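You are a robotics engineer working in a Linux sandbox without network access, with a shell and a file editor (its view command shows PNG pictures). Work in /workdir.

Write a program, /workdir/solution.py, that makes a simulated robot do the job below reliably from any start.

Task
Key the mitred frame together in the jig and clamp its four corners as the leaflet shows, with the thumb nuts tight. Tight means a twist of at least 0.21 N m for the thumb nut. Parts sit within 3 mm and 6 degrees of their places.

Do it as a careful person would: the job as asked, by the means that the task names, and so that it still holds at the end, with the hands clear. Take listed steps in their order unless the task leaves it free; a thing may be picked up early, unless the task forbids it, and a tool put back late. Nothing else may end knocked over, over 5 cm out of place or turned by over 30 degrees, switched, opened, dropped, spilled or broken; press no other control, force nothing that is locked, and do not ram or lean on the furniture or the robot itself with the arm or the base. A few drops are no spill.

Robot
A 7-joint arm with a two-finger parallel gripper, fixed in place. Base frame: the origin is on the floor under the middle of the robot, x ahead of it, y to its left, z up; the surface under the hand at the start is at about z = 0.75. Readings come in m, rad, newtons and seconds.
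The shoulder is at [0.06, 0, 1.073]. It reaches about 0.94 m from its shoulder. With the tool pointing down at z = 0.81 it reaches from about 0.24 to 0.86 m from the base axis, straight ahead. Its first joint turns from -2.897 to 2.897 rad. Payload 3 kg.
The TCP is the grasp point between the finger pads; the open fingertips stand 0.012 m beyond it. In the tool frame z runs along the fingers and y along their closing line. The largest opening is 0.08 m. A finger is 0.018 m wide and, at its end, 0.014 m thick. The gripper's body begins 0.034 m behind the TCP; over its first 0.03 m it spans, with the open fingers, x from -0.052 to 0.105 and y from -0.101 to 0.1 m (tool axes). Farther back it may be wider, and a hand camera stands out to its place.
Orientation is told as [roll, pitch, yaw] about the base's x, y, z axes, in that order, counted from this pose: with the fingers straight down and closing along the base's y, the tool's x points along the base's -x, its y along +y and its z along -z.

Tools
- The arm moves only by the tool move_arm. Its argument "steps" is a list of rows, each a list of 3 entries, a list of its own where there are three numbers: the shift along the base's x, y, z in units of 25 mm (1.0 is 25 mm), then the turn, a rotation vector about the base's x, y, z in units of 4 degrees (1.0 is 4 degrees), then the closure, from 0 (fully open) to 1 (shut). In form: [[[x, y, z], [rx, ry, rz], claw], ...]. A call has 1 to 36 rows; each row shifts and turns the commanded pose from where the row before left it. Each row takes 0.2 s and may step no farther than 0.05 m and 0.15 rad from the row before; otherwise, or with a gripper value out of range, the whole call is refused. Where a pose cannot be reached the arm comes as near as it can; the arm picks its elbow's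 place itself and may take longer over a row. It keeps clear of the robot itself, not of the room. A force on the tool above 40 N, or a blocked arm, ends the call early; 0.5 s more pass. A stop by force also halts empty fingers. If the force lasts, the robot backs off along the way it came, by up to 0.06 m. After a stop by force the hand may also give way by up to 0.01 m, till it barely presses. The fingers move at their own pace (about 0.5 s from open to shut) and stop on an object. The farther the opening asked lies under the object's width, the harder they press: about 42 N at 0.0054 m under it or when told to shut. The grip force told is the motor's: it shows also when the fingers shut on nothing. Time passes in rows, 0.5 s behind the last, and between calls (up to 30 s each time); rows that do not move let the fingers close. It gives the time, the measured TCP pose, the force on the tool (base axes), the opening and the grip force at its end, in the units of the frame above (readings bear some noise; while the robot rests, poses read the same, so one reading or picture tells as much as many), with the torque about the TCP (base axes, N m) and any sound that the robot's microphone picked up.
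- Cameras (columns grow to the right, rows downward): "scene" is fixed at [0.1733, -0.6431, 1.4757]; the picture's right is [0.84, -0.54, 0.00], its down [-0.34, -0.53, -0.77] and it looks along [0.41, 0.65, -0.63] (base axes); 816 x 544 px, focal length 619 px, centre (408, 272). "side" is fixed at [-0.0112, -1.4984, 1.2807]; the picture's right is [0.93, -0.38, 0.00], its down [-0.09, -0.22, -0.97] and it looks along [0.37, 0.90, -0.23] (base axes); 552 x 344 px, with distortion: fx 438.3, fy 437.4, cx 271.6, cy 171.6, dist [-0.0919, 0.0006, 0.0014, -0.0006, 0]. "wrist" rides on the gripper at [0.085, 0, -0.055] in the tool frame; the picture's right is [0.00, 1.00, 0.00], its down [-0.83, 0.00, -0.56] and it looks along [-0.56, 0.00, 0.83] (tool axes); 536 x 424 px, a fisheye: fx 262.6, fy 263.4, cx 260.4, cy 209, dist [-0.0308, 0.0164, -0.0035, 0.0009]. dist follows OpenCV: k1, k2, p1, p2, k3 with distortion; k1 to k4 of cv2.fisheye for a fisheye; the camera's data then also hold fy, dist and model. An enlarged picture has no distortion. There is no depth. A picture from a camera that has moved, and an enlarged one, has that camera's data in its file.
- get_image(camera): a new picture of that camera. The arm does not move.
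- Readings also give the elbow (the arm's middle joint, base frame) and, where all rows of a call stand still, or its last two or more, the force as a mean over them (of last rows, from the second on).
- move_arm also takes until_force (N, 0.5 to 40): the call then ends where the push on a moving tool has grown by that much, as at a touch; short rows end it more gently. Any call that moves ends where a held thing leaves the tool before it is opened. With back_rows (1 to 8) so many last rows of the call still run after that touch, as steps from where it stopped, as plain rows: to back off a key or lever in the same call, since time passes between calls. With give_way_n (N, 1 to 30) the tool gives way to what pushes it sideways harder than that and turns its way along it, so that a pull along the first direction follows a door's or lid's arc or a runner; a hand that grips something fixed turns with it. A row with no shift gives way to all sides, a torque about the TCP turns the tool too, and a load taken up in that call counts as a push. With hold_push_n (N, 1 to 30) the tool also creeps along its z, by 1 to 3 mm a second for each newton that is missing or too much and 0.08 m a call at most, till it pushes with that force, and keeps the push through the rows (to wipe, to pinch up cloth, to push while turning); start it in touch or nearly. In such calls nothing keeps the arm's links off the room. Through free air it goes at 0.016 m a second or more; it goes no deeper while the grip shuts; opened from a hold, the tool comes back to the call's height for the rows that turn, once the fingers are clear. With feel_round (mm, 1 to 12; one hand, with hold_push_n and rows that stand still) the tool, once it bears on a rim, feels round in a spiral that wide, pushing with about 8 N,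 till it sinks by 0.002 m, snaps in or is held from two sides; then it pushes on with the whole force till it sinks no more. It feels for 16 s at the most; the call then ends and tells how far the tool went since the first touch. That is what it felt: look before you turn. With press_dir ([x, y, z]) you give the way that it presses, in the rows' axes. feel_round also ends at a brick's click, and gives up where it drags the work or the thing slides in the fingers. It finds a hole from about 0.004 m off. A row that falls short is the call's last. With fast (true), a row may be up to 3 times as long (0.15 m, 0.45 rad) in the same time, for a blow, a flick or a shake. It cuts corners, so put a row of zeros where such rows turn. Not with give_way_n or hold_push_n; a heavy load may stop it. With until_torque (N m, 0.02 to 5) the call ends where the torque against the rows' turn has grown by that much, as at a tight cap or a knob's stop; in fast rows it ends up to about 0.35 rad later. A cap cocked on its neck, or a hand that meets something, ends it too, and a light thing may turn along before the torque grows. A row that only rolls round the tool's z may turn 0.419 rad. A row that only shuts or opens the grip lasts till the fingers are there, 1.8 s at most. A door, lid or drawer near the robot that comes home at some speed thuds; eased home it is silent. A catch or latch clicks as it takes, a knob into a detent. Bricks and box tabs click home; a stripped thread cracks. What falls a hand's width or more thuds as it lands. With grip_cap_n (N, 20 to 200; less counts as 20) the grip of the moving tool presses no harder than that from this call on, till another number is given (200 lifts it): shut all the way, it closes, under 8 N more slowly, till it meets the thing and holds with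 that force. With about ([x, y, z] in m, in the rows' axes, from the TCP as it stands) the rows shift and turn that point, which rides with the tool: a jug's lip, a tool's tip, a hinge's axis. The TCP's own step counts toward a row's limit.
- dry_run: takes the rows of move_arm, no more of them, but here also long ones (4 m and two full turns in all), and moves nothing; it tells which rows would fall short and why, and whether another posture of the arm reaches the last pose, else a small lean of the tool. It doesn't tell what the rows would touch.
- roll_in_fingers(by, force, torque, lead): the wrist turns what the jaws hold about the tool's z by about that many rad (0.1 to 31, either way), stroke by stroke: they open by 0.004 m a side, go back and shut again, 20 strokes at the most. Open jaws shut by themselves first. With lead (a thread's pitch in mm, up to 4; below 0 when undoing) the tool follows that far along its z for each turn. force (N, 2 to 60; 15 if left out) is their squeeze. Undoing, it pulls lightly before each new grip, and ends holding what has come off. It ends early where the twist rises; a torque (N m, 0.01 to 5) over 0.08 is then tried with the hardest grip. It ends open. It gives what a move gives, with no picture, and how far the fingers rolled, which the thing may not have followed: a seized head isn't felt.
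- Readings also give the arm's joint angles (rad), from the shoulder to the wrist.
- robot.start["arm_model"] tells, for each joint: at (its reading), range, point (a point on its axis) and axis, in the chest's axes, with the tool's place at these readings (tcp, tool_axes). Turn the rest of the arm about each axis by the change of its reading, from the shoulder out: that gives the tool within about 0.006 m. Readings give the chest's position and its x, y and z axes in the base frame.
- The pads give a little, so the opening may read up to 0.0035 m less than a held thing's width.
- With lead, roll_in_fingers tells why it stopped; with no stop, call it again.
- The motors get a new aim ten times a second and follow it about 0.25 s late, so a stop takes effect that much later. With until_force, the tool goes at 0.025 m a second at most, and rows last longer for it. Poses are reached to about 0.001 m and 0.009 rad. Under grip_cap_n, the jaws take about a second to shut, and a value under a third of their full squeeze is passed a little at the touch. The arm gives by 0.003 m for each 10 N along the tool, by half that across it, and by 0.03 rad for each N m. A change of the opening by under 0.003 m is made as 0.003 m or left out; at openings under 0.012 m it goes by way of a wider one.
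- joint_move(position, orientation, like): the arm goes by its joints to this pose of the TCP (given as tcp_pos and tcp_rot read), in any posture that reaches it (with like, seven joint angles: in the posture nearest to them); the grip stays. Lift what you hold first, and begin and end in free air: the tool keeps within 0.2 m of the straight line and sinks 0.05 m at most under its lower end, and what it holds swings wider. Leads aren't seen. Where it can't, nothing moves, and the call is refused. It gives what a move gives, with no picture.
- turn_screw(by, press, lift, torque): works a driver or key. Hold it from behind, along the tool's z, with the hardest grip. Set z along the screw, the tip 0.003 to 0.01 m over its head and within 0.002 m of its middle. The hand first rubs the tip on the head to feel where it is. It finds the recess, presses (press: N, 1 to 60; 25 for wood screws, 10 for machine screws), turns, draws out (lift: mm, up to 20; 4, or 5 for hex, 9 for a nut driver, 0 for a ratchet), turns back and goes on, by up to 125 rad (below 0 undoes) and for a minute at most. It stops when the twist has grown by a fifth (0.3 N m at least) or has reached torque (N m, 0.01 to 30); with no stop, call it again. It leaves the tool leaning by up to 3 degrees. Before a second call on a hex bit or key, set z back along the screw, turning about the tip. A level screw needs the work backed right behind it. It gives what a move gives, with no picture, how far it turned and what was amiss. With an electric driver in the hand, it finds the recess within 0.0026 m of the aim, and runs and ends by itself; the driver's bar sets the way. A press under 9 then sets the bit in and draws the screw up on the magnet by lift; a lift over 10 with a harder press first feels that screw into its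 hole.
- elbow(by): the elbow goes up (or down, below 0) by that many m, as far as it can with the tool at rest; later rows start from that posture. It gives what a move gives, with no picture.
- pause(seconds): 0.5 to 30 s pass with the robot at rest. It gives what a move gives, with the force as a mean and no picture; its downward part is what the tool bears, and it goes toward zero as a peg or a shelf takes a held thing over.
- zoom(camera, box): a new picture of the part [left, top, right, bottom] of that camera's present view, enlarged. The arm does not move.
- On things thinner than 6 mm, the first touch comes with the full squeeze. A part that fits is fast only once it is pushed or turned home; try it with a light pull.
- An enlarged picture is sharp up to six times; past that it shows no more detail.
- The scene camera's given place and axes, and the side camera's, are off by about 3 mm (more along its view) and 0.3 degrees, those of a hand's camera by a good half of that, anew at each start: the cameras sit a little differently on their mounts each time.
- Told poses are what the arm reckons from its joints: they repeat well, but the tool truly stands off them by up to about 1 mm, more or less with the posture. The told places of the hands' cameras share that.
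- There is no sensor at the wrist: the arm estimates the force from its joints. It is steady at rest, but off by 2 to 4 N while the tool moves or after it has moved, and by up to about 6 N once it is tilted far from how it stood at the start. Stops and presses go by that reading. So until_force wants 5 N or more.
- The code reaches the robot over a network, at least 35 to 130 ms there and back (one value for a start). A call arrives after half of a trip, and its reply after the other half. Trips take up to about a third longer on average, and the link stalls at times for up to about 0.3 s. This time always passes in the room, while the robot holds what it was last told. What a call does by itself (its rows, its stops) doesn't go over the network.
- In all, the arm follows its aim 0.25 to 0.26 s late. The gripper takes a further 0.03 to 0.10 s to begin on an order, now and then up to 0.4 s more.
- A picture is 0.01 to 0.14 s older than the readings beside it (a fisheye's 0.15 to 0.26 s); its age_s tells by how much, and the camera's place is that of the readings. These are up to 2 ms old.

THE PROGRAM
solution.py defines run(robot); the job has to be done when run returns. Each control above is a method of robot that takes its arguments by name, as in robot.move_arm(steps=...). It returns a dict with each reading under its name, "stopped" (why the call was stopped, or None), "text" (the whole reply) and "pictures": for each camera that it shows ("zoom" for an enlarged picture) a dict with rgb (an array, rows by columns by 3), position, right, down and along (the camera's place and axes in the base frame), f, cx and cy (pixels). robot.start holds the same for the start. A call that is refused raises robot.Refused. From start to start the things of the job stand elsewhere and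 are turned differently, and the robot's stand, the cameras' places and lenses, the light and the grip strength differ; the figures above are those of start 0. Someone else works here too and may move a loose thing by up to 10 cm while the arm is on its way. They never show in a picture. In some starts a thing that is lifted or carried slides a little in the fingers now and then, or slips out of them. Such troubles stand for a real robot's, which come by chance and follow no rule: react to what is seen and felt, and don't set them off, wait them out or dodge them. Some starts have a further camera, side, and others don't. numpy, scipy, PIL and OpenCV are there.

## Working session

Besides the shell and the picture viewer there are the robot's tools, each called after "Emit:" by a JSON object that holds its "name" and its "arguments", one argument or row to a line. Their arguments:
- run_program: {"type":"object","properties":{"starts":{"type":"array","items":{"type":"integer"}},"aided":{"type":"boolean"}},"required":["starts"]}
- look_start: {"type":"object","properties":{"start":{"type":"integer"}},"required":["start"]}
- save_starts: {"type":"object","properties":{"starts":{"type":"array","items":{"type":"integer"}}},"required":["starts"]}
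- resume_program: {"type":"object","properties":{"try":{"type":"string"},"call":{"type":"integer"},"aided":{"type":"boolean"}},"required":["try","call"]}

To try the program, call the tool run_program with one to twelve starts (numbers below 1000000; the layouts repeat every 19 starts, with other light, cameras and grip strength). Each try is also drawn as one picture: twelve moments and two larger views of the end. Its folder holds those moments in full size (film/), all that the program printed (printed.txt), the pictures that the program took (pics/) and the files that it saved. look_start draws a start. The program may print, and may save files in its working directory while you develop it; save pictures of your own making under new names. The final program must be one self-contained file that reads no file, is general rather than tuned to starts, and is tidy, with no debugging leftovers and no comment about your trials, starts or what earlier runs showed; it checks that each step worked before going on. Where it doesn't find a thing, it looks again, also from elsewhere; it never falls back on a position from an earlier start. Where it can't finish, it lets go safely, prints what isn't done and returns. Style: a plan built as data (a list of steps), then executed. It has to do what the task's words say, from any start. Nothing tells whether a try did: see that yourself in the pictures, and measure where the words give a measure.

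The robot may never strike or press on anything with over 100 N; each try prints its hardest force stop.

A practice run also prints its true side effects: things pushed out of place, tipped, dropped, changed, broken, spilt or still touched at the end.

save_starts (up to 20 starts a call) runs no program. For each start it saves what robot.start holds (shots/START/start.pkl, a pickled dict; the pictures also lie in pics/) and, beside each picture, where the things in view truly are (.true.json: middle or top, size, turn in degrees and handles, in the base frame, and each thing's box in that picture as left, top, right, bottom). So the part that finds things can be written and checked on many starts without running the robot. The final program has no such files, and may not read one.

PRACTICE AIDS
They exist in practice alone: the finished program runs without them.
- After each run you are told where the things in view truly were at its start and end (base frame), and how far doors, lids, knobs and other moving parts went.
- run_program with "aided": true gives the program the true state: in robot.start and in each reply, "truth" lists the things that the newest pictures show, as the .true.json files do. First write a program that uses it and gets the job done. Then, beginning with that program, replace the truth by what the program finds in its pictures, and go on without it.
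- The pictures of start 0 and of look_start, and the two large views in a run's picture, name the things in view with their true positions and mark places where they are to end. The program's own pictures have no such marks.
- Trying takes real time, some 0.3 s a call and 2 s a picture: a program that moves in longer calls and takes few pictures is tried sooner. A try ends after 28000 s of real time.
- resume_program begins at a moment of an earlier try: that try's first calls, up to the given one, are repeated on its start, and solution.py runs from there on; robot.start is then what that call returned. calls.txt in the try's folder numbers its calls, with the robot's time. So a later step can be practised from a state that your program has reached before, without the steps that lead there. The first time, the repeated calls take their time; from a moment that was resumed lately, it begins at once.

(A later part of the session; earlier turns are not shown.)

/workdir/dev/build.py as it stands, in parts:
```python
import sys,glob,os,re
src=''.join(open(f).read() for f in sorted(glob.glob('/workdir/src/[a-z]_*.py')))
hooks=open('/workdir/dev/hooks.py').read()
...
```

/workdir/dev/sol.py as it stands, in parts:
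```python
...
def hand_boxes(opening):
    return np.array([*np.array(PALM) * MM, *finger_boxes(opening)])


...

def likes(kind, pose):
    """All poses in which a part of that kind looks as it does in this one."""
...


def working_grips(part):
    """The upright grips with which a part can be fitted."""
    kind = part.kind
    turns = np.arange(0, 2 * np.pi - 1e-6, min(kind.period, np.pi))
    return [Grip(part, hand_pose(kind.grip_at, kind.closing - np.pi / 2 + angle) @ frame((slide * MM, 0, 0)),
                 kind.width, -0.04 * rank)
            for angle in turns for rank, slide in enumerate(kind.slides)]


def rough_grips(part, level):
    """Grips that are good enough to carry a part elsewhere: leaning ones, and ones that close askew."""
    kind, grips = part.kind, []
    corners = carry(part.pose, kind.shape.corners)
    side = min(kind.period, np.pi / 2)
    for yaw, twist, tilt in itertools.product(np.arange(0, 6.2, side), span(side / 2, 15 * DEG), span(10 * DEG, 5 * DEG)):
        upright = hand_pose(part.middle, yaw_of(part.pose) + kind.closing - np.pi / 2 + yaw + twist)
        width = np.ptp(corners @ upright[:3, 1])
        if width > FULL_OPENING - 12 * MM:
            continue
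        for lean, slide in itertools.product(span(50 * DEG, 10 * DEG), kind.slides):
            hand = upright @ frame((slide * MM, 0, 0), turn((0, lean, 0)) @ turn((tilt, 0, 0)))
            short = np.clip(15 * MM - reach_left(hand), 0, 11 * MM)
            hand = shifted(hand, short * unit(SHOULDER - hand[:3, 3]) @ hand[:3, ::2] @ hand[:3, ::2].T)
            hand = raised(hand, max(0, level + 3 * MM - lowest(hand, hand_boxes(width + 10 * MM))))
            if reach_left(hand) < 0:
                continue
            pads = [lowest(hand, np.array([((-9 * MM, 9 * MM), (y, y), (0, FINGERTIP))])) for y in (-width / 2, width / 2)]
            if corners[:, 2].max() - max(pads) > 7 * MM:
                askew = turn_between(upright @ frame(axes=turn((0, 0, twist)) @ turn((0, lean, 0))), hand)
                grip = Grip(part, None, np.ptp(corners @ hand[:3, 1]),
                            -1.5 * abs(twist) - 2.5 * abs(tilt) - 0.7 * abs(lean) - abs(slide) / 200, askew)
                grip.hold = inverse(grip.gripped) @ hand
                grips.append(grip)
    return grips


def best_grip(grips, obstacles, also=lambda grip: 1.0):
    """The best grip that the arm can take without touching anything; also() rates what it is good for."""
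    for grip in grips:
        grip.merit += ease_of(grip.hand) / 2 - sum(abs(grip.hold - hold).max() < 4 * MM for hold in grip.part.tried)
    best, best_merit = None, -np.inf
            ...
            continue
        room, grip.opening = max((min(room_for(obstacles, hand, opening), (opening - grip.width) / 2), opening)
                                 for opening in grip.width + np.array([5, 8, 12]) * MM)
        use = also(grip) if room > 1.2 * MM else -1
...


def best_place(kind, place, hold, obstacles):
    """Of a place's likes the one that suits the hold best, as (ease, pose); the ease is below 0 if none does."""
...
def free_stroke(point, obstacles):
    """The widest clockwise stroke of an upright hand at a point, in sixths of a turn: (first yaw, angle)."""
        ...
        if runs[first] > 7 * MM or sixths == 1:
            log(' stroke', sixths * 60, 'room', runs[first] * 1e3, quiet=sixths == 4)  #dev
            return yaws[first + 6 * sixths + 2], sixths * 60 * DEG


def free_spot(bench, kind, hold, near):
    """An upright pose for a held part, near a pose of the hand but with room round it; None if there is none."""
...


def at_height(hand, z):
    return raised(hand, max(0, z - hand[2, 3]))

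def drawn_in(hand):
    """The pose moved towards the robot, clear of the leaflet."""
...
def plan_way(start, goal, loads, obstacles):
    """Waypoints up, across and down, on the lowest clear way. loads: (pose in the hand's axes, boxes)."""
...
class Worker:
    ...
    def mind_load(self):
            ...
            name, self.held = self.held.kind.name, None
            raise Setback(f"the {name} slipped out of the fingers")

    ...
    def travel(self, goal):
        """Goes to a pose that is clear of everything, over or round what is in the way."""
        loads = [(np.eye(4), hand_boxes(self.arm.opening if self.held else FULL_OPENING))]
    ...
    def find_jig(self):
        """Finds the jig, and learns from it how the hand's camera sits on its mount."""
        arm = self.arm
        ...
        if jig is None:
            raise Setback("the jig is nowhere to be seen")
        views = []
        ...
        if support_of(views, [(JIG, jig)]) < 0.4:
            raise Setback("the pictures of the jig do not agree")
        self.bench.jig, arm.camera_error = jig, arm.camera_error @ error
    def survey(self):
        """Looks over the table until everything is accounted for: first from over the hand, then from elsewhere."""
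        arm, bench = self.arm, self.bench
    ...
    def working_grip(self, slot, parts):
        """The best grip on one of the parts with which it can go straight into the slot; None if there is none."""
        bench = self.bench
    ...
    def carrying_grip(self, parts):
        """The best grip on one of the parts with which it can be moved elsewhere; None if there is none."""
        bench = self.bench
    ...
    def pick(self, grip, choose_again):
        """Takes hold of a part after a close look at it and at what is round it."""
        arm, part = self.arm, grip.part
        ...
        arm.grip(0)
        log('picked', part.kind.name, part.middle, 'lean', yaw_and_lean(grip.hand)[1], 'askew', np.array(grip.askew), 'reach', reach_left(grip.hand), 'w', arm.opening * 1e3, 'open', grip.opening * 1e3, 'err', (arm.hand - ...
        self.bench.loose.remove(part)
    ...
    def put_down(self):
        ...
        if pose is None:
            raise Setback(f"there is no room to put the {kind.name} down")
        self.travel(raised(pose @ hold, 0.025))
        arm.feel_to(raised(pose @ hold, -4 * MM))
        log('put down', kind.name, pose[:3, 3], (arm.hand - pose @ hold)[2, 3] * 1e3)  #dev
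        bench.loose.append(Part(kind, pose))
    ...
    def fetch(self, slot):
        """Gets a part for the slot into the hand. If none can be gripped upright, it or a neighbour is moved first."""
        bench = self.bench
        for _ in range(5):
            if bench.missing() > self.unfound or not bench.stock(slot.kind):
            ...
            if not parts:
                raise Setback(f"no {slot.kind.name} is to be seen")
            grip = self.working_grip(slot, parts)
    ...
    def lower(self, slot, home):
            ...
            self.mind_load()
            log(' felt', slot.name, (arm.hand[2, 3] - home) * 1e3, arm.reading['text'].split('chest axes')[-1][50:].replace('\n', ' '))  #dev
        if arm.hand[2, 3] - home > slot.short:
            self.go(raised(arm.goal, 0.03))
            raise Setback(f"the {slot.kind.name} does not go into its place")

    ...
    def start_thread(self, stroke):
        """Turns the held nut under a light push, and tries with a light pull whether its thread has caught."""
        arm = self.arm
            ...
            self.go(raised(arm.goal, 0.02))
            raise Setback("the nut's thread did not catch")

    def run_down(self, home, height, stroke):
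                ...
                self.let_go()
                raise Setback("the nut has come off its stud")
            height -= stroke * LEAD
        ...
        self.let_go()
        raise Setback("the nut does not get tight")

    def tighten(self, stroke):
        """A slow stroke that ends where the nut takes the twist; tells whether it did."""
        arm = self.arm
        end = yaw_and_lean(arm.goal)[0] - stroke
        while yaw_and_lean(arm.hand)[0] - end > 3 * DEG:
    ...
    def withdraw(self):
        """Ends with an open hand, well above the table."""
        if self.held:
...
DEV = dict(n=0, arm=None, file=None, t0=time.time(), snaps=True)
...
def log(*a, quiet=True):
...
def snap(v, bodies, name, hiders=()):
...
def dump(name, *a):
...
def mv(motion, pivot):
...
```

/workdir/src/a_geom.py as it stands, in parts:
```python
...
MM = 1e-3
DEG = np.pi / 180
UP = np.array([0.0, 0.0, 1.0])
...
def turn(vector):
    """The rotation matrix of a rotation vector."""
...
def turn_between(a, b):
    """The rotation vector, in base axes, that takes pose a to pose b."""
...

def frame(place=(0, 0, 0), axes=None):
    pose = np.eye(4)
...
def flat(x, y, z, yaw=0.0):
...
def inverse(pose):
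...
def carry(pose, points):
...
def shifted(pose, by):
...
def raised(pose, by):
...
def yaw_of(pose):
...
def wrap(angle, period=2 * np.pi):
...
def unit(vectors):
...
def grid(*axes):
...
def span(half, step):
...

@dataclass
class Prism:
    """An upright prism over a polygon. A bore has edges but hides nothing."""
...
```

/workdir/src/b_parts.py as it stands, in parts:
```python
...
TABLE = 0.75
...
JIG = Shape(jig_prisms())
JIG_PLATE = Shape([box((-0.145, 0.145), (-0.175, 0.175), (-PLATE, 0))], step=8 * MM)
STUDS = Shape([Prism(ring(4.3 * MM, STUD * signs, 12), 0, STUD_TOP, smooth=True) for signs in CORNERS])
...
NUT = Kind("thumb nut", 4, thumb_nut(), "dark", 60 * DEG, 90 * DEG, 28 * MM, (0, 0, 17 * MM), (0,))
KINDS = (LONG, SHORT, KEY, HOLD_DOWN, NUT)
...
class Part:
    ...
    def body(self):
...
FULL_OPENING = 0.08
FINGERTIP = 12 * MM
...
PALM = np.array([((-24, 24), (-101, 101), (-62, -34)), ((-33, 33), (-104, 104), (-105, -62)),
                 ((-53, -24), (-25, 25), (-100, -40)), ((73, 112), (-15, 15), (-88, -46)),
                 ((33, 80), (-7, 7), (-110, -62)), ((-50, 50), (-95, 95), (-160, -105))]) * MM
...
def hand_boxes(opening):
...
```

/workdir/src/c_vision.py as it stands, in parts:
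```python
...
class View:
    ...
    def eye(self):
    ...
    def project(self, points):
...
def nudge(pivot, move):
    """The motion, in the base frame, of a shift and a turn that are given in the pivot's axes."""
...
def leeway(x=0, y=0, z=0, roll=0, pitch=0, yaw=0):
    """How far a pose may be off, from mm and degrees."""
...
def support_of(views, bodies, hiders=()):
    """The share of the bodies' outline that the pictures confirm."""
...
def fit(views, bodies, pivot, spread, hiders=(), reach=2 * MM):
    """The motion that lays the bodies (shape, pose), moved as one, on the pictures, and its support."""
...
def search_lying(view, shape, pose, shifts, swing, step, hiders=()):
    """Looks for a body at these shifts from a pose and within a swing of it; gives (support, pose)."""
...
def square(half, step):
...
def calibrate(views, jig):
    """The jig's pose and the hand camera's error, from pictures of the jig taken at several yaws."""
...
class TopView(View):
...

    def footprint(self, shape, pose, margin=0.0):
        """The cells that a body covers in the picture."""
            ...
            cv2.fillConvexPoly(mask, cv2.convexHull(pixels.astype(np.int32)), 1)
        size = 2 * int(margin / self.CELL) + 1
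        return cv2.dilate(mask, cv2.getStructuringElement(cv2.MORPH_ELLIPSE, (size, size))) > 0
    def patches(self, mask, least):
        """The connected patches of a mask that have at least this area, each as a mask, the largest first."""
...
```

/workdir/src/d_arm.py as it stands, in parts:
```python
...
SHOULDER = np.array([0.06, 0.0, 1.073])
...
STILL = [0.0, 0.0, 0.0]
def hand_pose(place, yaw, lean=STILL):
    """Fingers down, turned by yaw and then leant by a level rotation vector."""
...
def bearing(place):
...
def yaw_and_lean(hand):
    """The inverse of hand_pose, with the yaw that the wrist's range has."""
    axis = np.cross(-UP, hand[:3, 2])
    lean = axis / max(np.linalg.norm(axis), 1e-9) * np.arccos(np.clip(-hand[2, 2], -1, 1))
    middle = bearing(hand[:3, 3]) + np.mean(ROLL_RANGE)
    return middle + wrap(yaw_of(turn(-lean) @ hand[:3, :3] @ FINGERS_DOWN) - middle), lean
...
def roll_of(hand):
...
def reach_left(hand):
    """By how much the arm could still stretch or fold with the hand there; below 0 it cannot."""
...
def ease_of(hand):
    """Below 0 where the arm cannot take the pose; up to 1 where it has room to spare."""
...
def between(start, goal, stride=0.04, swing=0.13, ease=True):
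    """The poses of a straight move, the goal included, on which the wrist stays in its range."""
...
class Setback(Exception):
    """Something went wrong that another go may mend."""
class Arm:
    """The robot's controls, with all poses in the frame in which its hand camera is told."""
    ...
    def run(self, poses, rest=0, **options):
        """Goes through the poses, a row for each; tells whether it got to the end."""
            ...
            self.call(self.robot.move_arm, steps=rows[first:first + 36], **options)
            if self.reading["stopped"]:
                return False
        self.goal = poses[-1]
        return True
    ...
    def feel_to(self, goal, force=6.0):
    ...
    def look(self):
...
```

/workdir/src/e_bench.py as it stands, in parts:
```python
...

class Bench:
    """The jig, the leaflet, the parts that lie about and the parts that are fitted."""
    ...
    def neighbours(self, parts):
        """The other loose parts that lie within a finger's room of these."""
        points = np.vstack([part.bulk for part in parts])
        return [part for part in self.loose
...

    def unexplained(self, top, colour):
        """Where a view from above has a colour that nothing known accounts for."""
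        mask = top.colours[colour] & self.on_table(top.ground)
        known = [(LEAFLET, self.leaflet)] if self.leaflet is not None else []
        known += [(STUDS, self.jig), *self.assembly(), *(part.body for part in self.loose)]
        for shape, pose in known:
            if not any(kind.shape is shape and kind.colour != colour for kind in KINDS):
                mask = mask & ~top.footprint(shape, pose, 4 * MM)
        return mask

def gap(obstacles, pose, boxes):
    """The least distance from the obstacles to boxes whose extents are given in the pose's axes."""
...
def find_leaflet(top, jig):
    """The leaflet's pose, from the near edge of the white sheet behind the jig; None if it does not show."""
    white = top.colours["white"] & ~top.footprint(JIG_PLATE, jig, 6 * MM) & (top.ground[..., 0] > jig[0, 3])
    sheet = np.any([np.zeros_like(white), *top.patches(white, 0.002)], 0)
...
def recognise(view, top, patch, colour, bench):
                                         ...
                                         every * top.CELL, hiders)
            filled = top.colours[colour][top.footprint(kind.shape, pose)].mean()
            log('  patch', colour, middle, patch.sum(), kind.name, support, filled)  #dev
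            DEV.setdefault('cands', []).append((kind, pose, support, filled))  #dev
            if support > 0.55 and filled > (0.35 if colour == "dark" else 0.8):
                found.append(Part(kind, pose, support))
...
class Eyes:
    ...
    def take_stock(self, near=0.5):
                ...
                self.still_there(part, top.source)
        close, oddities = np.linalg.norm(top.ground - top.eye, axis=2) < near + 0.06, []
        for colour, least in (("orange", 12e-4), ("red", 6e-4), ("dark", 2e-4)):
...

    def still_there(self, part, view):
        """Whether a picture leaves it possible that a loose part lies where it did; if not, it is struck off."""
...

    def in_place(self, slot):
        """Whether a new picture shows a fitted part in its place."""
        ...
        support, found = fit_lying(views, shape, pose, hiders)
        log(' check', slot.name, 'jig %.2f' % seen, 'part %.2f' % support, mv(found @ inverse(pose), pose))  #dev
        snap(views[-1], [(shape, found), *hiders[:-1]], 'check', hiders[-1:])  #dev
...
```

```bash
cd /workdir; cat > dev/ed.py <<'E'
def sub(f, a, b, n=1):
    f='/workdir/src/'+f
    s=open(f).read()
    assert s.count(a)>=1, (f,a)
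    assert n!=1 or s.count(a)==1, (f,a,s.count(a))
    open(f,'w').write(s.replace(a,b))
def cut(f, a, b, new):
    f='/workdir/src/'+f
    s=open(f).read(); i=s.index(a); j=s.index(b,i) if b else len(s)
    open(f,'w').write(s[:i]+new+s[j:])
A,P,V,R,B,G,W,H=[x+'.py' for x in 'a_geom b_parts c_vision d_arm e_bench f_grips g_worker h_plan'.split()]
E
dev/py - <<'E'
from ed import *
cut(B,'    def unexplained(','def gap(','''    def unexplained(self, top, colour):
        """Where a view from above has a colour that no known thing of that colour accounts for."""
        others = [JIG, JIG_PLATE, *(kind.shape for kind in KINDS if kind.colour != colour)]
        known = [body for body in self.bodies() if body[0] not in others]
        return top.colours[colour] & self.on_table(top.ground) & ~top.footprint(known, 4 * MM)


''')
cut(V,'    def footprint(','        size = 2 * int','''    def footprint(self, bodies, margin=0.0):
        """The cells that bodies (shape, pose) cover in the picture."""
        mask = np.zeros(self.valid.shape, np.uint8)
        for shape, pose in bodies:
            for prism in shape.solids:
                corners = [(*corner, z) for corner in prism.outline for z in (prism.low, prism.high)]
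                pixels = self.project(carry(pose, corners)).clip(-5000, 5000)
                cv2.fillConvexPoly(mask, cv2.convexHull(pixels.astype(np.int32)), 1)
''')
sub(B,'top.footprint(JIG_PLATE, jig, 6 * MM)','top.footprint([(JIG_PLATE, jig)], 6 * MM)')
sub(B,'top.footprint(kind.shape, pose)','top.footprint([(kind.shape, pose)])')
sub(B,"            DEV.setdefault('cands', []).append((kind, pose, support, filled))  #dev\n","")
cut(B,'        close, oddities =','    def still_there','''        close = bench.on_table(top.ground) & (np.linalg.norm(top.ground - top.eye, axis=2) < near + 0.06)
        free = close & ~top.footprint([body for body in bench.bodies() if body[0] is not JIG_PLATE], 4 * MM)
        for colour, least in LEAST_AREA.items():
            waiting = top.patches(top.colours[colour] & free, least)
            while waiting:
                patch = waiting.pop(0)
                part = self.identify(top, patch, colour, near)
                if part:
                    bench.loose.append(part)
                    free &= ~top.footprint([part.body], 4 * MM)
                    if (patch & ~free).any():
                        waiting += top.patches(patch & free, least)
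        return [(top.ground[patch].mean(0), colour) for colour in {kind.colour for kind in bench.lacking()}
                for patch in top.patches(bench.unexplained(top, colour) & close, 0.7 * LEAST_AREA[colour])]

''')
sub(B,'''class Bench:''','''LEAST_AREA = {"orange": 30e-4, "red": 8e-4, "dark": 2.4e-4}     # of a patch of colour that may be a part


class Bench:''')
sub(B,'table\n\nLEAST','table\n\nLEAST')

# ---------------- grips
cut(G,'@dataclass\nclass Grip','def likes(','''LEANS = np.arange(-30, 51, 5) * DEG     # about its closing line, as far as the hand can lean close over the table


@dataclass
class Grip:
    part: Part
    hand: np.ndarray
    width: float        # the part's size between the shut fingers
    breadth: float      # its size between them before they shut
    merit: float
    askew: tuple = (0, 0, 0)    # the turn that they give it as they shut
    opening: float = FULL_OPENING

    @cached_property
    def hold(self):
        """The hand's pose in the part's axes, once the fingers have shut."""
        return inverse(nudge(frame(self.part.middle), np.r_[STILL, self.askew]) @ self.part.pose) @ self.hand


''')
cut(G,'def working_grips(','def best_grip(','''def working_grips(part):
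    """The upright grips with which a part can be fitted."""
    kind = part.kind
    turns = np.arange(0, 2 * np.pi - 1e-6, min(kind.period, np.pi))
    return [Grip(part, part.pose @ hand_pose(kind.grip_at, kind.closing - np.pi / 2 + angle) @ frame((slide * MM, 0, 0)),
                 kind.width, kind.width, -0.04 * rank)
            for angle in turns for rank, slide in enumerate(kind.slides)]


def closing_lines(part):
    """The lines, not too steep, along which the fingers can shut on a part: (line, how far askew, drawback)."""
    kind = part.kind
    side = min(kind.period / 2, np.pi / 2)
    lines = [([np.cos(angle), np.sin(angle), 0], side / 2, 0.4 * (abs(wrap(angle - kind.closing, 2 * side)) > 0.1))
             for angle in np.arange(0, 6.2, side)] + [(UP, 0.3, 0), (-UP, 0.3, 0)]
    lines = [(part.pose[:3, :3] @ line, askew, drawback) for line, askew, drawback in lines]
    return [entry for entry in lines if abs(entry[0][2]) < 0.66]


def rough_grips(part):
    """Grips that are good enough to carry a part elsewhere: leaning ones, and ones that close askew.

    The less of a tipped part's tilt a grip lets the hand take out, the lower its merit."""
    kind, grips = part.kind, []
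    corners, bulk, middle = carry(part.pose, kind.shape.corners), part.bulk, part.middle
    half_height = np.ptp(kind.shape.extents[abs(part.pose[2, :3]).argmax()]) / 2
    ups = np.c_[np.sin(LEANS), 0 * LEANS, -np.cos(LEANS)]
    for line, most_askew, drawback in closing_lines(part):
        width = np.ptp(corners @ line)
        for twist, tilt in itertools.product(span(most_askew, 15 * DEG), span(10 * DEG, 5 * DEG)):
            upright = hand_pose(middle, np.arctan2(line[1], line[0]) - np.pi / 2 + twist)
            if np.ptp(corners @ upright[:3, 1]) > FULL_OPENING - 12 * MM:
                continue
            for lean, slide, rise in itertools.product(LEANS[::2], kind.slides, (3 * MM, 9 * MM, 30 * MM)):
                hand = upright @ frame((slide * MM, 0, 0), turn((0, lean, 0)) @ turn((tilt, 0, 0)))
                short = np.clip(15 * MM - reach_left(hand), 0, 11 * MM)
                hand = shifted(hand, short * unit(SHOULDER - hand[:3, 3]) @ hand[:3, ::2] @ hand[:3, ::2].T)
                hand = raised(hand, middle[2] - half_height + rise - lowest(hand, hand_boxes(width + 10 * MM)))
                pads = carry(hand, grid([-9 * MM, 9 * MM], [-width / 2, width / 2], [FINGERTIP]))[:, 2]
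                if reach_left(hand) < 0 or middle[2] + half_height - pads.reshape(2, 2).min(0).max() < 7 * MM:
                    continue
                grip = Grip(part, hand, width, np.ptp(corners @ hand[:3, 1]), 0, turn_onto(line, hand[:3, 1]))
                tilt_left = np.arccos(min(1, (ups @ grip.hold[2, :3]).max()))
                grip.merit = -(drawback + 1.5 * np.linalg.norm(grip.askew) + abs(tilt) + 0.7 * abs(lean)
                               + abs(slide) / 200 + 20 * rise + 2 * tilt_left)
                if gap(bulk, hand, PALM) > 2 * MM:
                    grips.append(grip)
    return grips


''')
sub(G,"(opening - grip.width) / 2), opening)\n                                 for opening in grip.width +","(opening - grip.breadth) / 2), opening)\n                                 for opening in grip.breadth +")
sub(G,'np.array(PALM) * MM','PALM')
sub(G,"            log(' stroke', sixths * 60, 'room', runs[first] * 1e3, quiet=sixths == 4)  #dev\n","            if sixths < 4: log(' stroke', sixths * 60, 'room', runs[first] * 1e3, quiet=False)  #dev\n")
cut(G,'def free_spot(','def at_height(','''def most_upright(kind, hold):
    """A pose on the table, at its origin, for a part held like this: as nearly upright as the hand allows."""
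    leant = [(hand_pose(STILL, 0) @ frame(axes=turn((0, lean, 0))) @ inverse(hold))[:3, :3] for lean in LEANS]
    poses = [frame(axes=axes) @ frame(-kind.shape.middle) for axes in [np.eye(3), *leant]]
    poses = [raised(pose, TABLE - carry(pose, kind.shape.corners)[:, 2].min()) for pose in poses]
    boxes = hand_boxes(FULL_OPENING)
    return max(poses, key=lambda pose: (min(lowest(pose @ hold, boxes) - TABLE, 1.5 * MM), pose[2, 2]))


def free_spot(bench, kind, hold, near):
    """A pose for a held part, near a pose of the hand, where it is easy to grip again; None if there is none."""
    obstacles, lying = bench.obstacles(), most_upright(kind, hold)
    spots = grid(np.arange(0.37, 0.7, 0.03), bench.jig[1, 3] + span(0.48, 0.03), [0])
    spots = spots[np.linalg.norm(spots, axis=1) < 0.69]
    room = cKDTree(obstacles[:, :2]).query(spots[:, :2])[0] - min(kind.shape.radius, 0.06)
    order = np.argsort(np.linalg.norm(spots[:, :2] - near[:2, 3], axis=1) - 10 * np.minimum(room, 0.045))
    for spot in spots[order[:60]]:
        poses = [flat(*spot, yaw) @ lying for yaw in span(np.pi, 20 * DEG)]
        for pose in sorted(poses, key=lambda pose: abs(roll_of(pose @ hold) - roll_of(near))):
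            hands = [pose @ hold, *(hand_pose(pose[:3, 3] + UP * 0.02, yaw_of(pose) + kind.closing + side)
                                    for side in (-np.pi / 2, np.pi / 2))]
            if (min(ease_of(hand) for hand in hands) > 0.7 and gap(obstacles, pose, kind.shape.extents[None]) > 0.022
                    and gap(obstacles, hands[0], hand_boxes(FULL_OPENING)) > 6 * MM):
                return pose
    return None


def vantage(hand, obstacles):
    """The pose, moved towards the middle of the arm's range as far as is needed to take it safely."""
    way = [0.5, 0, TABLE + 0.3] - hand[:3, 3]
    poses = (shifted(hand, way * share) for share in np.linspace(0, 1, 25))
    return next((pose for pose in poses if ease_of(pose) > 0.3 and room_for(obstacles, pose, FULL_OPENING) > 0.02), None)


''')
sub(A,'''def frame(place''','''def turn_onto(a, b):
    """The least rotation vector that takes one unit vector to another."""
    axis = np.cross(a, b)
    return axis / max(np.linalg.norm(axis), 1e-9) * np.arccos(np.clip(a @ b, -1, 1))


def frame(place''')
sub(R,'''    axis = np.cross(-UP, hand[:3, 2])
    lean = axis / max(np.linalg.norm(axis), 1e-9) * np.arccos(np.clip(-hand[2, 2], -1, 1))
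''','''    lean = turn_onto(-UP, hand[:3, 2])
''')
E
python3 dev/build.py dev; dev/py - <<'E'
from off import *
for l in (-30,50):
    h=hand_pose([0,0,0],0)@frame(axes=turn((0,l*DEG,0)))
    print(l,'camera z',carry(h,[0.085,0,-0.055])[2],'lowest',lowest(h,hand_boxes(0.05)),'up in hand',h[2,:3])
E
```

```text
-30 camera z 0.005131397208144133 lowest -0.016162831425915812 up in hand [-0.5    0.    -0.866]
50 camera z 0.1004670961978728 lowest -0.014888851097844259 up in hand [ 0.766  0.    -0.643]
```

```bash
cd /workdir; cat > src/g_worker.py <<'E'


# --------------------------------------------------------------------------- doing the job

SURVEY = ((0.72, 0), (0.72, -0.35), (0.42, -0.35), (0.38, 0), (0.42, 0.37), (0.64, 0.37))
SURVEY_HEIGHT = TABLE + 0.29
LEAD = 1.25 * MM / (2 * np.pi)      # of the studs' thread, for each radian
THREAD = 7.5 * MM                   # how far a nut runs down once its thread has caught
TWIST = 0.35                        # N m; tight means 0.21, and the rest allows for the wrist's rough reading


class Worker:
    def __init__(self, robot):
        self.arm, self.bench = Arm(robot), Bench()
        self.eyes = Eyes(self.arm, self.bench)
        self.held = None        # the part in the hand, with its pose in the hand's axes
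        self.unfound = 0        # how many things the last survey did not find

    # ---- getting about

    def mind_load(self):
        if self.held and (self.arm.opening < 6 * MM or "left the tool" in (self.arm.reading["stopped"] or "")):
            name, self.held = self.held.kind.name, None
            raise Setback(f"the {name} slipped out of the fingers")

    def go(self, *goals):
        arm = self.arm
        arrived = arm.move(*goals)
        self.mind_load()
        if not arrived:
            raise Setback(f"a move ended early ({arm.reading['stopped']})")
        if np.linalg.norm((arm.hand - goals[-1])[:3, 3]) > 8 * MM:
            log('short', arm.hand[:3, 3], goals[-1][:3, 3], yaw_and_lean(goals[-1]), reach_left(goals[-1]), arm.reading['text'][-300:], quiet=False)  #dev
            arm.goal = arm.hand
            raise Setback("the arm fell short of its goal")

    def travel(self, goal):
        """Goes to a pose that is clear of everything, over or round what is in the way."""
        loads = [(np.eye(4), hand_boxes(self.arm.opening if self.held else FULL_OPENING))]
        if self.held:
            loads.append((self.held.pose, self.held.kind.shape.extents[None]))
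        self.go(*plan_way(self.arm.goal, goal, loads, self.bench.obstacles()))

    def come_down(self, hand, what):
        """Lowers the open fingers round something."""
        if not self.arm.feel_to(hand, 7):
            log('met', (self.arm.hand - hand)[:3, 3] * 1e3)  #dev
            self.go(raised(self.arm.goal, 0.05))
            raise Setback(f"the fingers met something on the way down to the {what}")

    # ---- getting to know the table

    def find_jig(self):
        """Finds the jig, and learns from it how the hand's camera sits on its mount."""
        arm = self.arm
        jig = self.eyes.spot_jig()
        for x, y in SURVEY:
            if jig is None:
                self.go(at_height(arm.goal, SURVEY_HEIGHT), hand_pose((x, y, SURVEY_HEIGHT), 0))
                jig = self.eyes.spot_jig()
        if jig is None:
            raise Setback("the jig is nowhere to be seen")
        views = []
        for yaw in np.array([180, 90, -90, 0]) * DEG:
            self.go(hand_pose(jig[:3, 3] + UP * 0.17, yaw + bearing(jig[:3, 3])))
            views.append(arm.look())
        jig, error = calibrate(views, jig)
        log('cal', jig[:3, 3], yaw_of(jig), error[:3, 3] * 1e3, support_of(views, [(JIG, jig)]))  #dev
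        if support_of(views, [(JIG, jig)]) < 0.4:
            raise Setback("the pictures of the jig do not agree")
        self.bench.jig, arm.camera_error = jig, arm.camera_error @ error

    def survey(self):
        """Looks over the table until everything is accounted for: first from over the hand, then from elsewhere."""
        arm, bench, start = self.arm, self.bench, self.arm.goal
        arm.set_opening(FULL_OPENING)
        lookouts = [hand_pose((x, y + bench.jig[1, 3], SURVEY_HEIGHT), 0) for x, y in SURVEY]
        if bench.loose or bench.fitted:
            here = drawn_in(hand_pose([*start[:2, 3], SURVEY_HEIGHT], 0))
            lookouts = [here, *sorted(lookouts, key=lambda lookout: np.linalg.norm(lookout - here))]
        examined = []
        for change in (np.eye(4), flat(0, 0, 0.07, -1.2), flat(0, 0, 0.07, 1.2)):
            oddities = []
            for lookout in (lookout @ change for lookout in lookouts):
                if bench.missing() and ease_of(lookout) > 0:
                    self.travel(lookout)
                    oddities += self.eyes.take_stock()
            limit = len(examined) + 4
            log('oddities', [(list(s[:2].round(3)), c) for s, c in oddities] if bench.missing() else '')  #dev
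            for spot, colour in sorted(oddities, key=lambda oddity: np.linalg.norm(oddity[0] - start[:3, 3])):
                kinds = [kind for kind in KINDS if kind in bench.lacking() and kind.colour == colour]
                if kinds and len(examined) < limit and all(np.linalg.norm(spot - old) > 0.025 for old in examined):
                    examined.append(spot)
                    self.examine(spot, kinds)
        self.unfound = bench.missing()
        log('survey', [len(bench.stock(k)) for k in KINDS], 'missing', self.unfound, 'jig', bench.jig[:2, 3], 'leaflet', bench.leaflet is not None and (bench.leaflet[:2, 3], yaw_of(bench.leaflet)), quiet=not self.unfound)  #dev

    def examine(self, spot, kinds):
        """Looks at a spot from three sides for a part that has tipped over or lies on something."""
        size = max(kind.shape.radius for kind in kinds)
        tops, views = [], []
        for roll in np.array([-75, 45, 165]) * DEG:
            hand = vantage(hand_pose(spot + UP * (0.08 + size), bearing(spot) + roll), self.bench.obstacles())
            if hand is not None:
                self.travel(hand)
                tops.append(self.eyes.from_above())
                views.append(self.arm.zoom([spot, spot + UP * 0.025], size + 0.03))
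        dump('stray', [top.source for top in tops], self.eyes.table_colour, views, spot, [KINDS.index(k) for k in kinds], self.bench)  #dev
        part = make_out(tops, views, spot, kinds, self.bench)
        if part:
            self.bench.loose.append(part)

    # ---- picking up and putting down

    def working_grip(self, slot, parts):
        """The best grip on one of the parts with which it can go straight into the slot; None if there is none."""
        bench, grips = self.bench, []
        for part in parts:
            if part.kind is slot.kind and bench.stands(part):
                obstacles, place = bench.obstacles(but=part), bench.jig @ slot.place
                grips.append(best_grip(working_grips(part), obstacles,
                                       lambda grip: best_place(slot.kind, place, grip.hold, obstacles)[0]))
        return max(filter(None, grips), key=lambda grip: grip.merit, default=None)

    def carrying_grip(self, parts):
        """The best grip on one of the parts with which it can be moved elsewhere; None if there is none."""
        grips = [best_grip(rough_grips(part), self.bench.obstacles(but=part)) for part in parts]
        return max(filter(None, grips), key=lambda grip: grip.merit, default=None)

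    def pick(self, grip, choose_again):
        """Takes hold of a part after a close look at it and at what is round it."""
        arm, part, name = self.arm, grip.part, grip.part.kind.name
        arm.set_opening(grip.opening)
        self.travel(raised(grip.hand, 0.055))
        self.eyes.take_stock(near=0.26)
        if part not in self.bench.loose or not self.eyes.pin_down(part):
            raise Setback(f"the {name} is not where it was")
        before, grip = grip, choose_again()
        if grip is None:
            raise Setback(f"the {name} cannot be gripped as it lies")
        arm.set_opening(grip.opening)
        if abs(grip.hold - before.hold).max() > 1e-3:
            self.travel(raised(grip.hand, 0.055))
        part.tried += (grip.hold,)
        self.go(raised(grip.hand, 0.03))
        if not self.eyes.still_there(part, arm.look()):
            raise Setback(f"the {name} is not where it was")
        self.go(raised(grip.hand, 0.03))
        self.come_down(grip.hand, name)
        pose = inverse(arm.hand) @ grip.hand @ inverse(grip.hold)
        arm.grip(0)
        log('picked', name, part.middle, 'up', part.pose[2, :3], 'lean', yaw_and_lean(grip.hand)[1], 'askew', np.array(grip.askew), 'reach', reach_left(grip.hand), 'w', arm.opening * 1e3, grip.width * 1e3, 'open', grip.opening * 1e3, 'err', (arm.hand - grip.hand)[:3, 3] * 1e3, arm.reading['contact_force'], arm.reading['gripper_force'])  #dev
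        self.bench.loose.remove(part)
        if not grip.width - 6 * MM < arm.opening < grip.breadth + 4 * MM:
            self.let_go()
            raise Setback(f"the fingers missed the {name}")
        self.held = Part(part.kind, pose)
        dev_picked(self)  #dev

    def put_down(self):
        """Sets the held part on a free spot within easy reach, as nearly upright as its grip allows."""
        arm, kind, hold = self.arm, self.held.kind, inverse(self.held.pose)
        pose = free_spot(self.bench, kind, hold, arm.goal)
        if pose is None:
            raise Setback(f"there is no room to put the {kind.name} down")
        self.travel(raised(pose @ hold, 0.035))
        arm.feel_to(raised(pose @ hold, -6 * MM))
        log('put down', kind.name, pose[:3, 3], 'up', pose[2, :3], 'lean', yaw_and_lean(pose @ hold)[1], (arm.hand - pose @ hold)[2, 3] * 1e3)  #dev
        self.let_go()

    def let_go(self):
        self.held = None
        self.arm.grip(self.arm.opening + 8 * MM)
        self.go(raised(self.arm.goal, 0.06))

    def fetch(self, slot):
        """Gets a part for the slot into the hand.

        What lies on the jig comes first. A part that cannot be gripped upright is moved, or else a neighbour is."""
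        bench = self.bench
        for _ in range(6):
            self.unfound = min(self.unfound, bench.missing())
            if bench.missing() > self.unfound or not bench.stock(slot.kind):
                self.survey()
            for parts in ([part for part in bench.loose if bench.over_plate(part.middle)], bench.stock(slot.kind)):
                grip = self.working_grip(slot, parts)
                if grip:
                    return self.pick(grip, lambda: self.working_grip(slot, [grip.part]))
                grip = self.carrying_grip(parts) or self.carrying_grip(bench.neighbours(parts))
                if grip:
                    break
            if grip is None:
                break
            self.pick(grip, lambda: self.carrying_grip([grip.part]))
            self.put_down()
        raise Setback(f"no {slot.kind.name} " + ("can be gripped" if bench.stock(slot.kind) else "is to be seen"))

    def take(self, slot):
        """Has a part for the slot in the hand. One that is held already is kept if it sits well and is not balky."""
        if self.held:
            held = self.held
            self.eyes.find_held(self.arm.look(), held)
            self.mind_load()
            if held.kind is not slot.kind or held.support < 0.5 or held.pose[2, 2] > -0.95 or len(held.tried) > 1:
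                self.put_down()
        if not self.held:
            self.fetch(slot)

    # ---- fitting

    def sight(self, place, jig, doubt):
        """Where the held part and the jig are, from the same pictures; gives (hand, part, jig)."""
        arm, bench, shape = self.arm, self.bench, self.held.kind.shape
        place = jig @ place
        views = [arm.look()]
        if shape.radius < 0.05:
            views.append(arm.zoom([carry(at, shape.corners) for at in (arm.hand @ self.held.pose, place)], 12 * MM))
        pose = self.eyes.find_held(views[-1], self.held)
        marks = [(JIG, jig), *((slot.kind.shape, jig @ at) for slot, at in bench.fitted.items())]
        hiders = [(shape, pose), (STUDS, jig)]
        shift, seen = fit(views, marks, place, leeway(1.5, 1.5, 0.4, 0.03, 0.03, 0.3) * doubt, hiders)
        log(' sight', 'jig %.2f' % seen, mv(shift, place))  #dev
        snap(views[-1], [(shape, pose)] + [(s, shift @ p) for s, p in marks], 'sight', hiders[1:])  #dev
        return views[0].hand, pose, shift @ jig

    def line_up(self, slot, place):
        """Brings the held part from high above to just over its place; gives the hand's height with the part home."""
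        corners, jig = slot.kind.shape.corners, self.bench.jig
        for share, doubt in ((1, 1), (1, 0.1), (0.7, 0.03), (0.5, 0.03), (0.5, 0.03), (0, 0.03)):
            hand, pose, jig = self.sight(place, jig, doubt)
            self.mind_load()
            if self.held.support < 0.5:
                raise Setback(f"it is not clear how the {slot.kind.name} sits in the fingers")
            over, pivot = raised(jig @ place, slot.rim + 5 * MM), frame(pose[:3, 3])
            move = np.r_[(over - pose)[:3, 3], turn_between(pose, over)]
            if np.linalg.norm(move[3:5]) < 0.5 * DEG:
                move[3:5] = 0
            shifts = carry(nudge(pivot, move) @ pose, corners) - carry(pose, corners)
            miss = np.linalg.norm(shifts[:, :2], axis=1).max()
            log('  miss', miss * 1e3, move * 1e3)  #dev
            if (miss * share < slot.play and abs(move[2]) < 3 * MM) or not share:
                return hand[2, 3] - (pose - jig @ place)[2, 3]
            self.go(nudge(pivot, move * share) @ hand)

    def lower(self, slot, home):
        """Lets the held part down into its place, feeling round for the way in wherever it stops short."""
        arm = self.arm
        arm.feel_to(raised(arm.goal, home - 4 * MM - arm.hand[2, 3]))
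        self.mind_load()
        log(' lowered', slot.name, (arm.hand[2, 3] - home) * 1e3, arm.reading['contact_force'], bool(arm.reading['stopped']))  #dev
        before = np.inf
        while home + slot.short < arm.hand[2, 3] < before - 1.5 * MM:
            before = arm.hand[2, 3]
            arm.run([], rest=2, hold_push_n=10, feel_round=3)
            arm.goal = arm.hand
            self.mind_load()
            log(' felt', slot.name, (arm.hand[2, 3] - home) * 1e3, arm.reading['text'].split('chest axes')[-1][50:].replace('\n', ' '))  #dev
        if arm.hand[2, 3] > home + slot.short:
            self.give_up(slot, f"the {slot.kind.name} does not go into its place")

    def give_up(self, slot, why):
        """Lifts the held part off its place again."""
        self.held.tried += (self.held.pose,)
        self.go(raised(self.arm.goal, slot.rim + 10 * MM))
        raise Setback(why)

    def place(self, slot, place):
        """Sets the held part in its place, which is given in the jig's axes."""
        self.travel(raised(self.bench.jig @ place, slot.rim + 50 * MM) @ inverse(self.held.pose))
        self.lower(slot, self.line_up(slot, place))

    def release(self, slot, place):
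        """Lets go of a fitted part and sees, if need be from two more places, that it sits as it should."""
        self.bench.fitted[slot] = place
        self.let_go()
        for yaw in (0, 1, -2):
            hand = vantage(self.arm.goal @ flat(0, 0, 0, yaw), self.bench.obstacles()) if yaw else None
            if hand is not None:
                self.travel(hand)
            if self.eyes.in_place(slot):
                return
        del self.bench.fitted[slot]
        raise Setback(f"the {slot.kind.name} does not sit in its place")

    def fit_part(self, slot):
        bench = self.bench
        if slot not in bench.fitted:
            self.take(slot)
            _, pose = best_place(slot.kind, bench.jig @ slot.place, inverse(self.held.pose), bench.obstacles())
            self.place(slot, inverse(bench.jig) @ pose)
            self.release(slot, inverse(bench.jig) @ pose)

    def fit_nut(self, slot):
        bench = self.bench
        if slot not in bench.fitted:
            self.take(slot)
        stud = carry(bench.jig @ slot.place, NUT.grip_at)
        yaw, stroke = free_stroke(stud, bench.obstacles(but=slot))
        if slot not in bench.fitted:
            nut_yaw = yaw_of(hand_pose(STILL, yaw) @ self.held.pose) - yaw_of(bench.jig)
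            self.place(slot, flat(*slot.place[:3, 3], nut_yaw))
            self.start_thread(slot, stroke)
            self.release(slot, raised(flat(*slot.place[:3, 3], nut_yaw), THREAD - stroke * LEAD))
        self.run_down(slot, hand_pose(stud, yaw), stroke)

    def start_thread(self, slot, stroke):
        """Turns the held nut under a light push, and tries with a light pull whether its thread has caught."""
        arm = self.arm
        arm.roll(-stroke, 12 * DEG, hold_push_n=6)
        arm.goal = before = arm.hand
        arm.run(between(before, raised(before, 9 * MM), 1.5 * MM, ease=False), rest=2, until_force=15)
        self.mind_load()
        log(' pulled', (arm.hand - before)[2, 3] * 1e3, arm.reading['contact_force'], bool(arm.reading['stopped']))  #dev
        if arm.hand[2, 3] - before[2, 3] > 1.5 * MM:
            self.give_up(slot, "the nut's thread did not catch")

    def run_down(self, slot, home, stroke):
        """Screws a nut down its stud, stroke by stroke, until it is tight. Each stroke starts over home."""
        arm, fitted = self.arm, self.bench.fitted

        def height():
            return (fitted[slot] - slot.place)[2, 3]

        arm.set_opening(NUT.width + 20 * MM)
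        self.travel(raised(home, 0.045))
        home = shifted(home, self.eyes.centre_on(slot))
        self.go(raised(home, 0.035))
        self.come_down(raised(home, height()), NUT.name)
        tight = False
        while not tight and height() > -3 * MM:
            arm.grip(0)
            log(' stroke', height() * 1e3, (arm.hand - home)[:3, 3] * 1e3, arm.opening * 1e3, arm.reading['contact_force'])  #dev
            if abs(arm.opening - NUT.width) > 6 * MM:
                del fitted[slot]
                self.let_go()
                raise Setback("the nut has come off its stud")
            fitted[slot] = raised(fitted[slot], -stroke * LEAD)
            turned = arm.roll(-stroke) if height() > 0.7 * MM else None
            tight = turned is None and self.tighten(stroke)
            arm.grip(NUT.width + 20 * MM)
            if not tight:
                arm.roll(yaw_and_lean(home)[0] - yaw_and_lean(arm.goal)[0])
                self.go(raised(home, max(0, height())))
        fitted[slot] = raised(fitted[slot], -height())
        self.go(raised(arm.goal, 0.06))
        self.eyes.in_place(slot)  #dev
        if not tight:
            raise Setback("the nut does not get tight")

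    def tighten(self, stroke):
        """A slow stroke that ends where the nut takes the twist; tells whether it did.

        It has taken it too once its lobes begin to prise the fingers apart, which takes more than that twist."""
        arm = self.arm
        end = yaw_and_lean(arm.goal)[0] - stroke
        twists, snug, wary = [0, 0], arm.opening, 0
        while (left := yaw_and_lean(arm.goal)[0] - end) > DEG:
            if wary:
                arm.roll(-min(left, 3 * DEG))
                wary -= 1
            elif not arm.roll(-min(left, 16 * DEG), 4 * DEG, until_torque=0.3):
                wary = 5
            twists.append(arm.twist)
            snug = min(snug, arm.opening)
            if wary or arm.twist > 0.2: log('  twist', arm.twist, left / DEG, arm.opening * 1e3, arm.reading['contact_force'], bool(arm.reading['stopped']))  #dev
            if np.mean(twists[-3:]) > TWIST or arm.twist > 2 * TWIST or arm.opening > snug + 0.5 * MM:
                log('tight', np.array(twists[-4:]), (arm.opening - snug) * 1e3, quiet=False)  #dev
                return True
            if arm.twist > 0.25:
                wary = max(wary, 2)
        return False

    def withdraw(self):
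        """Ends with an open hand, well above the table."""
        if self.held:
            self.put_down()
        self.arm.grip(min(FULL_OPENING, self.arm.opening + 8 * MM))
        if self.bench.jig is not None:
            self.travel(hand_pose(self.bench.jig[:3, 3] + [-0.05, 0, 0.2], 0))
        self.arm.grip(FULL_OPENING)
        self.arm.look()  #dev
E
dev/py - <<'E'
from ed import *
sub(B,'''        points = np.vstack([part.bulk for part in parts])''','''        points = np.vstack([np.zeros((0, 3))] + [part.bulk for part in parts])''')
sub(B,'''    def in_place(self, slot):''','''    def centre_on(self, slot):
        """The level shift from where a nut on its stud is thought to be to where a new picture shows it."""
        bench = self.bench
        pose = bench.jig @ bench.fitted[slot]
        view = self.arm.zoom(carry(pose, NUT.shape.corners), 8 * MM)
        support, found = search_lying(view, NUT.shape, pose, square(3 * MM, MM), NUT.period / 2, MM)
        log(' centre', support, mv(found @ inverse(pose), pose))  #dev
        return (found - pose)[:3, 3] * (support > 0.6)

    def in_place(self, slot):''')
sub(R,'''            if self.reading["stopped"]:
''','''            if self.reading["stopped"]:
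                if 'asked' not in self.reading['stopped'] and 'sank' not in self.reading['stopped']: log('STOPPED', self.reading['stopped'], self.hand[:3, 3], self.reading['contact_force'])  #dev
''')
E
grep -h "stopped\|short" runs/018_start3/calls.txt | head -5; head -c 600 runs/018_start3/calls.txt; grep -h "STOPPED" runs/018_start5/log.txt | cut -c300-700
```

```text
1 0.1 s get_image
2 7.0 s move_arm
3 7.0 s get_image
4 10.8 s move_arm
5 10.9 s get_image
6 17.1 s move_arm
7 17.1 s get_image
8 20.9 s move_arm
9 21.0 s get_image
10 23.4 s move_arm
11 23.4 s get_image
12 23.6 s zoom
13 23.9 s zoom
14 24.2 s zoom
15 24.5 s zoom
16 28.1 s move_arm
17 28.2 s get_image
18 28.3 s zoom
19 28.7 s zoom
20 29.0 s zoom
21 29.3 s zoom
22 29.6 s zoom
23 33.0 s move_arm
24 33.1 s get_image
25 33.2 s zoom
26 33.6 s zoom
27 33.9 s zoom
28 34.3 s zoom
29 34.6 s zoom
30 34.9 s zoom
31 38.5 s move_arm
32 38.6 s get_image
33 38.7 s zoom
34 42.5 s move_arm
35 42.6 s get_image
3 allow a turn about the tool's z of: [2.967, -3.491] chest position: [-0.0, -0.0, 1.0729] chest axes: [[1.0, -0.0002, -0.0001], [0.0002, 1.0, 0.0], [0.0001, 0.0, 1.0]] stopped in row 17: the held thing left the tool; the commanded pose is now the measured one
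```

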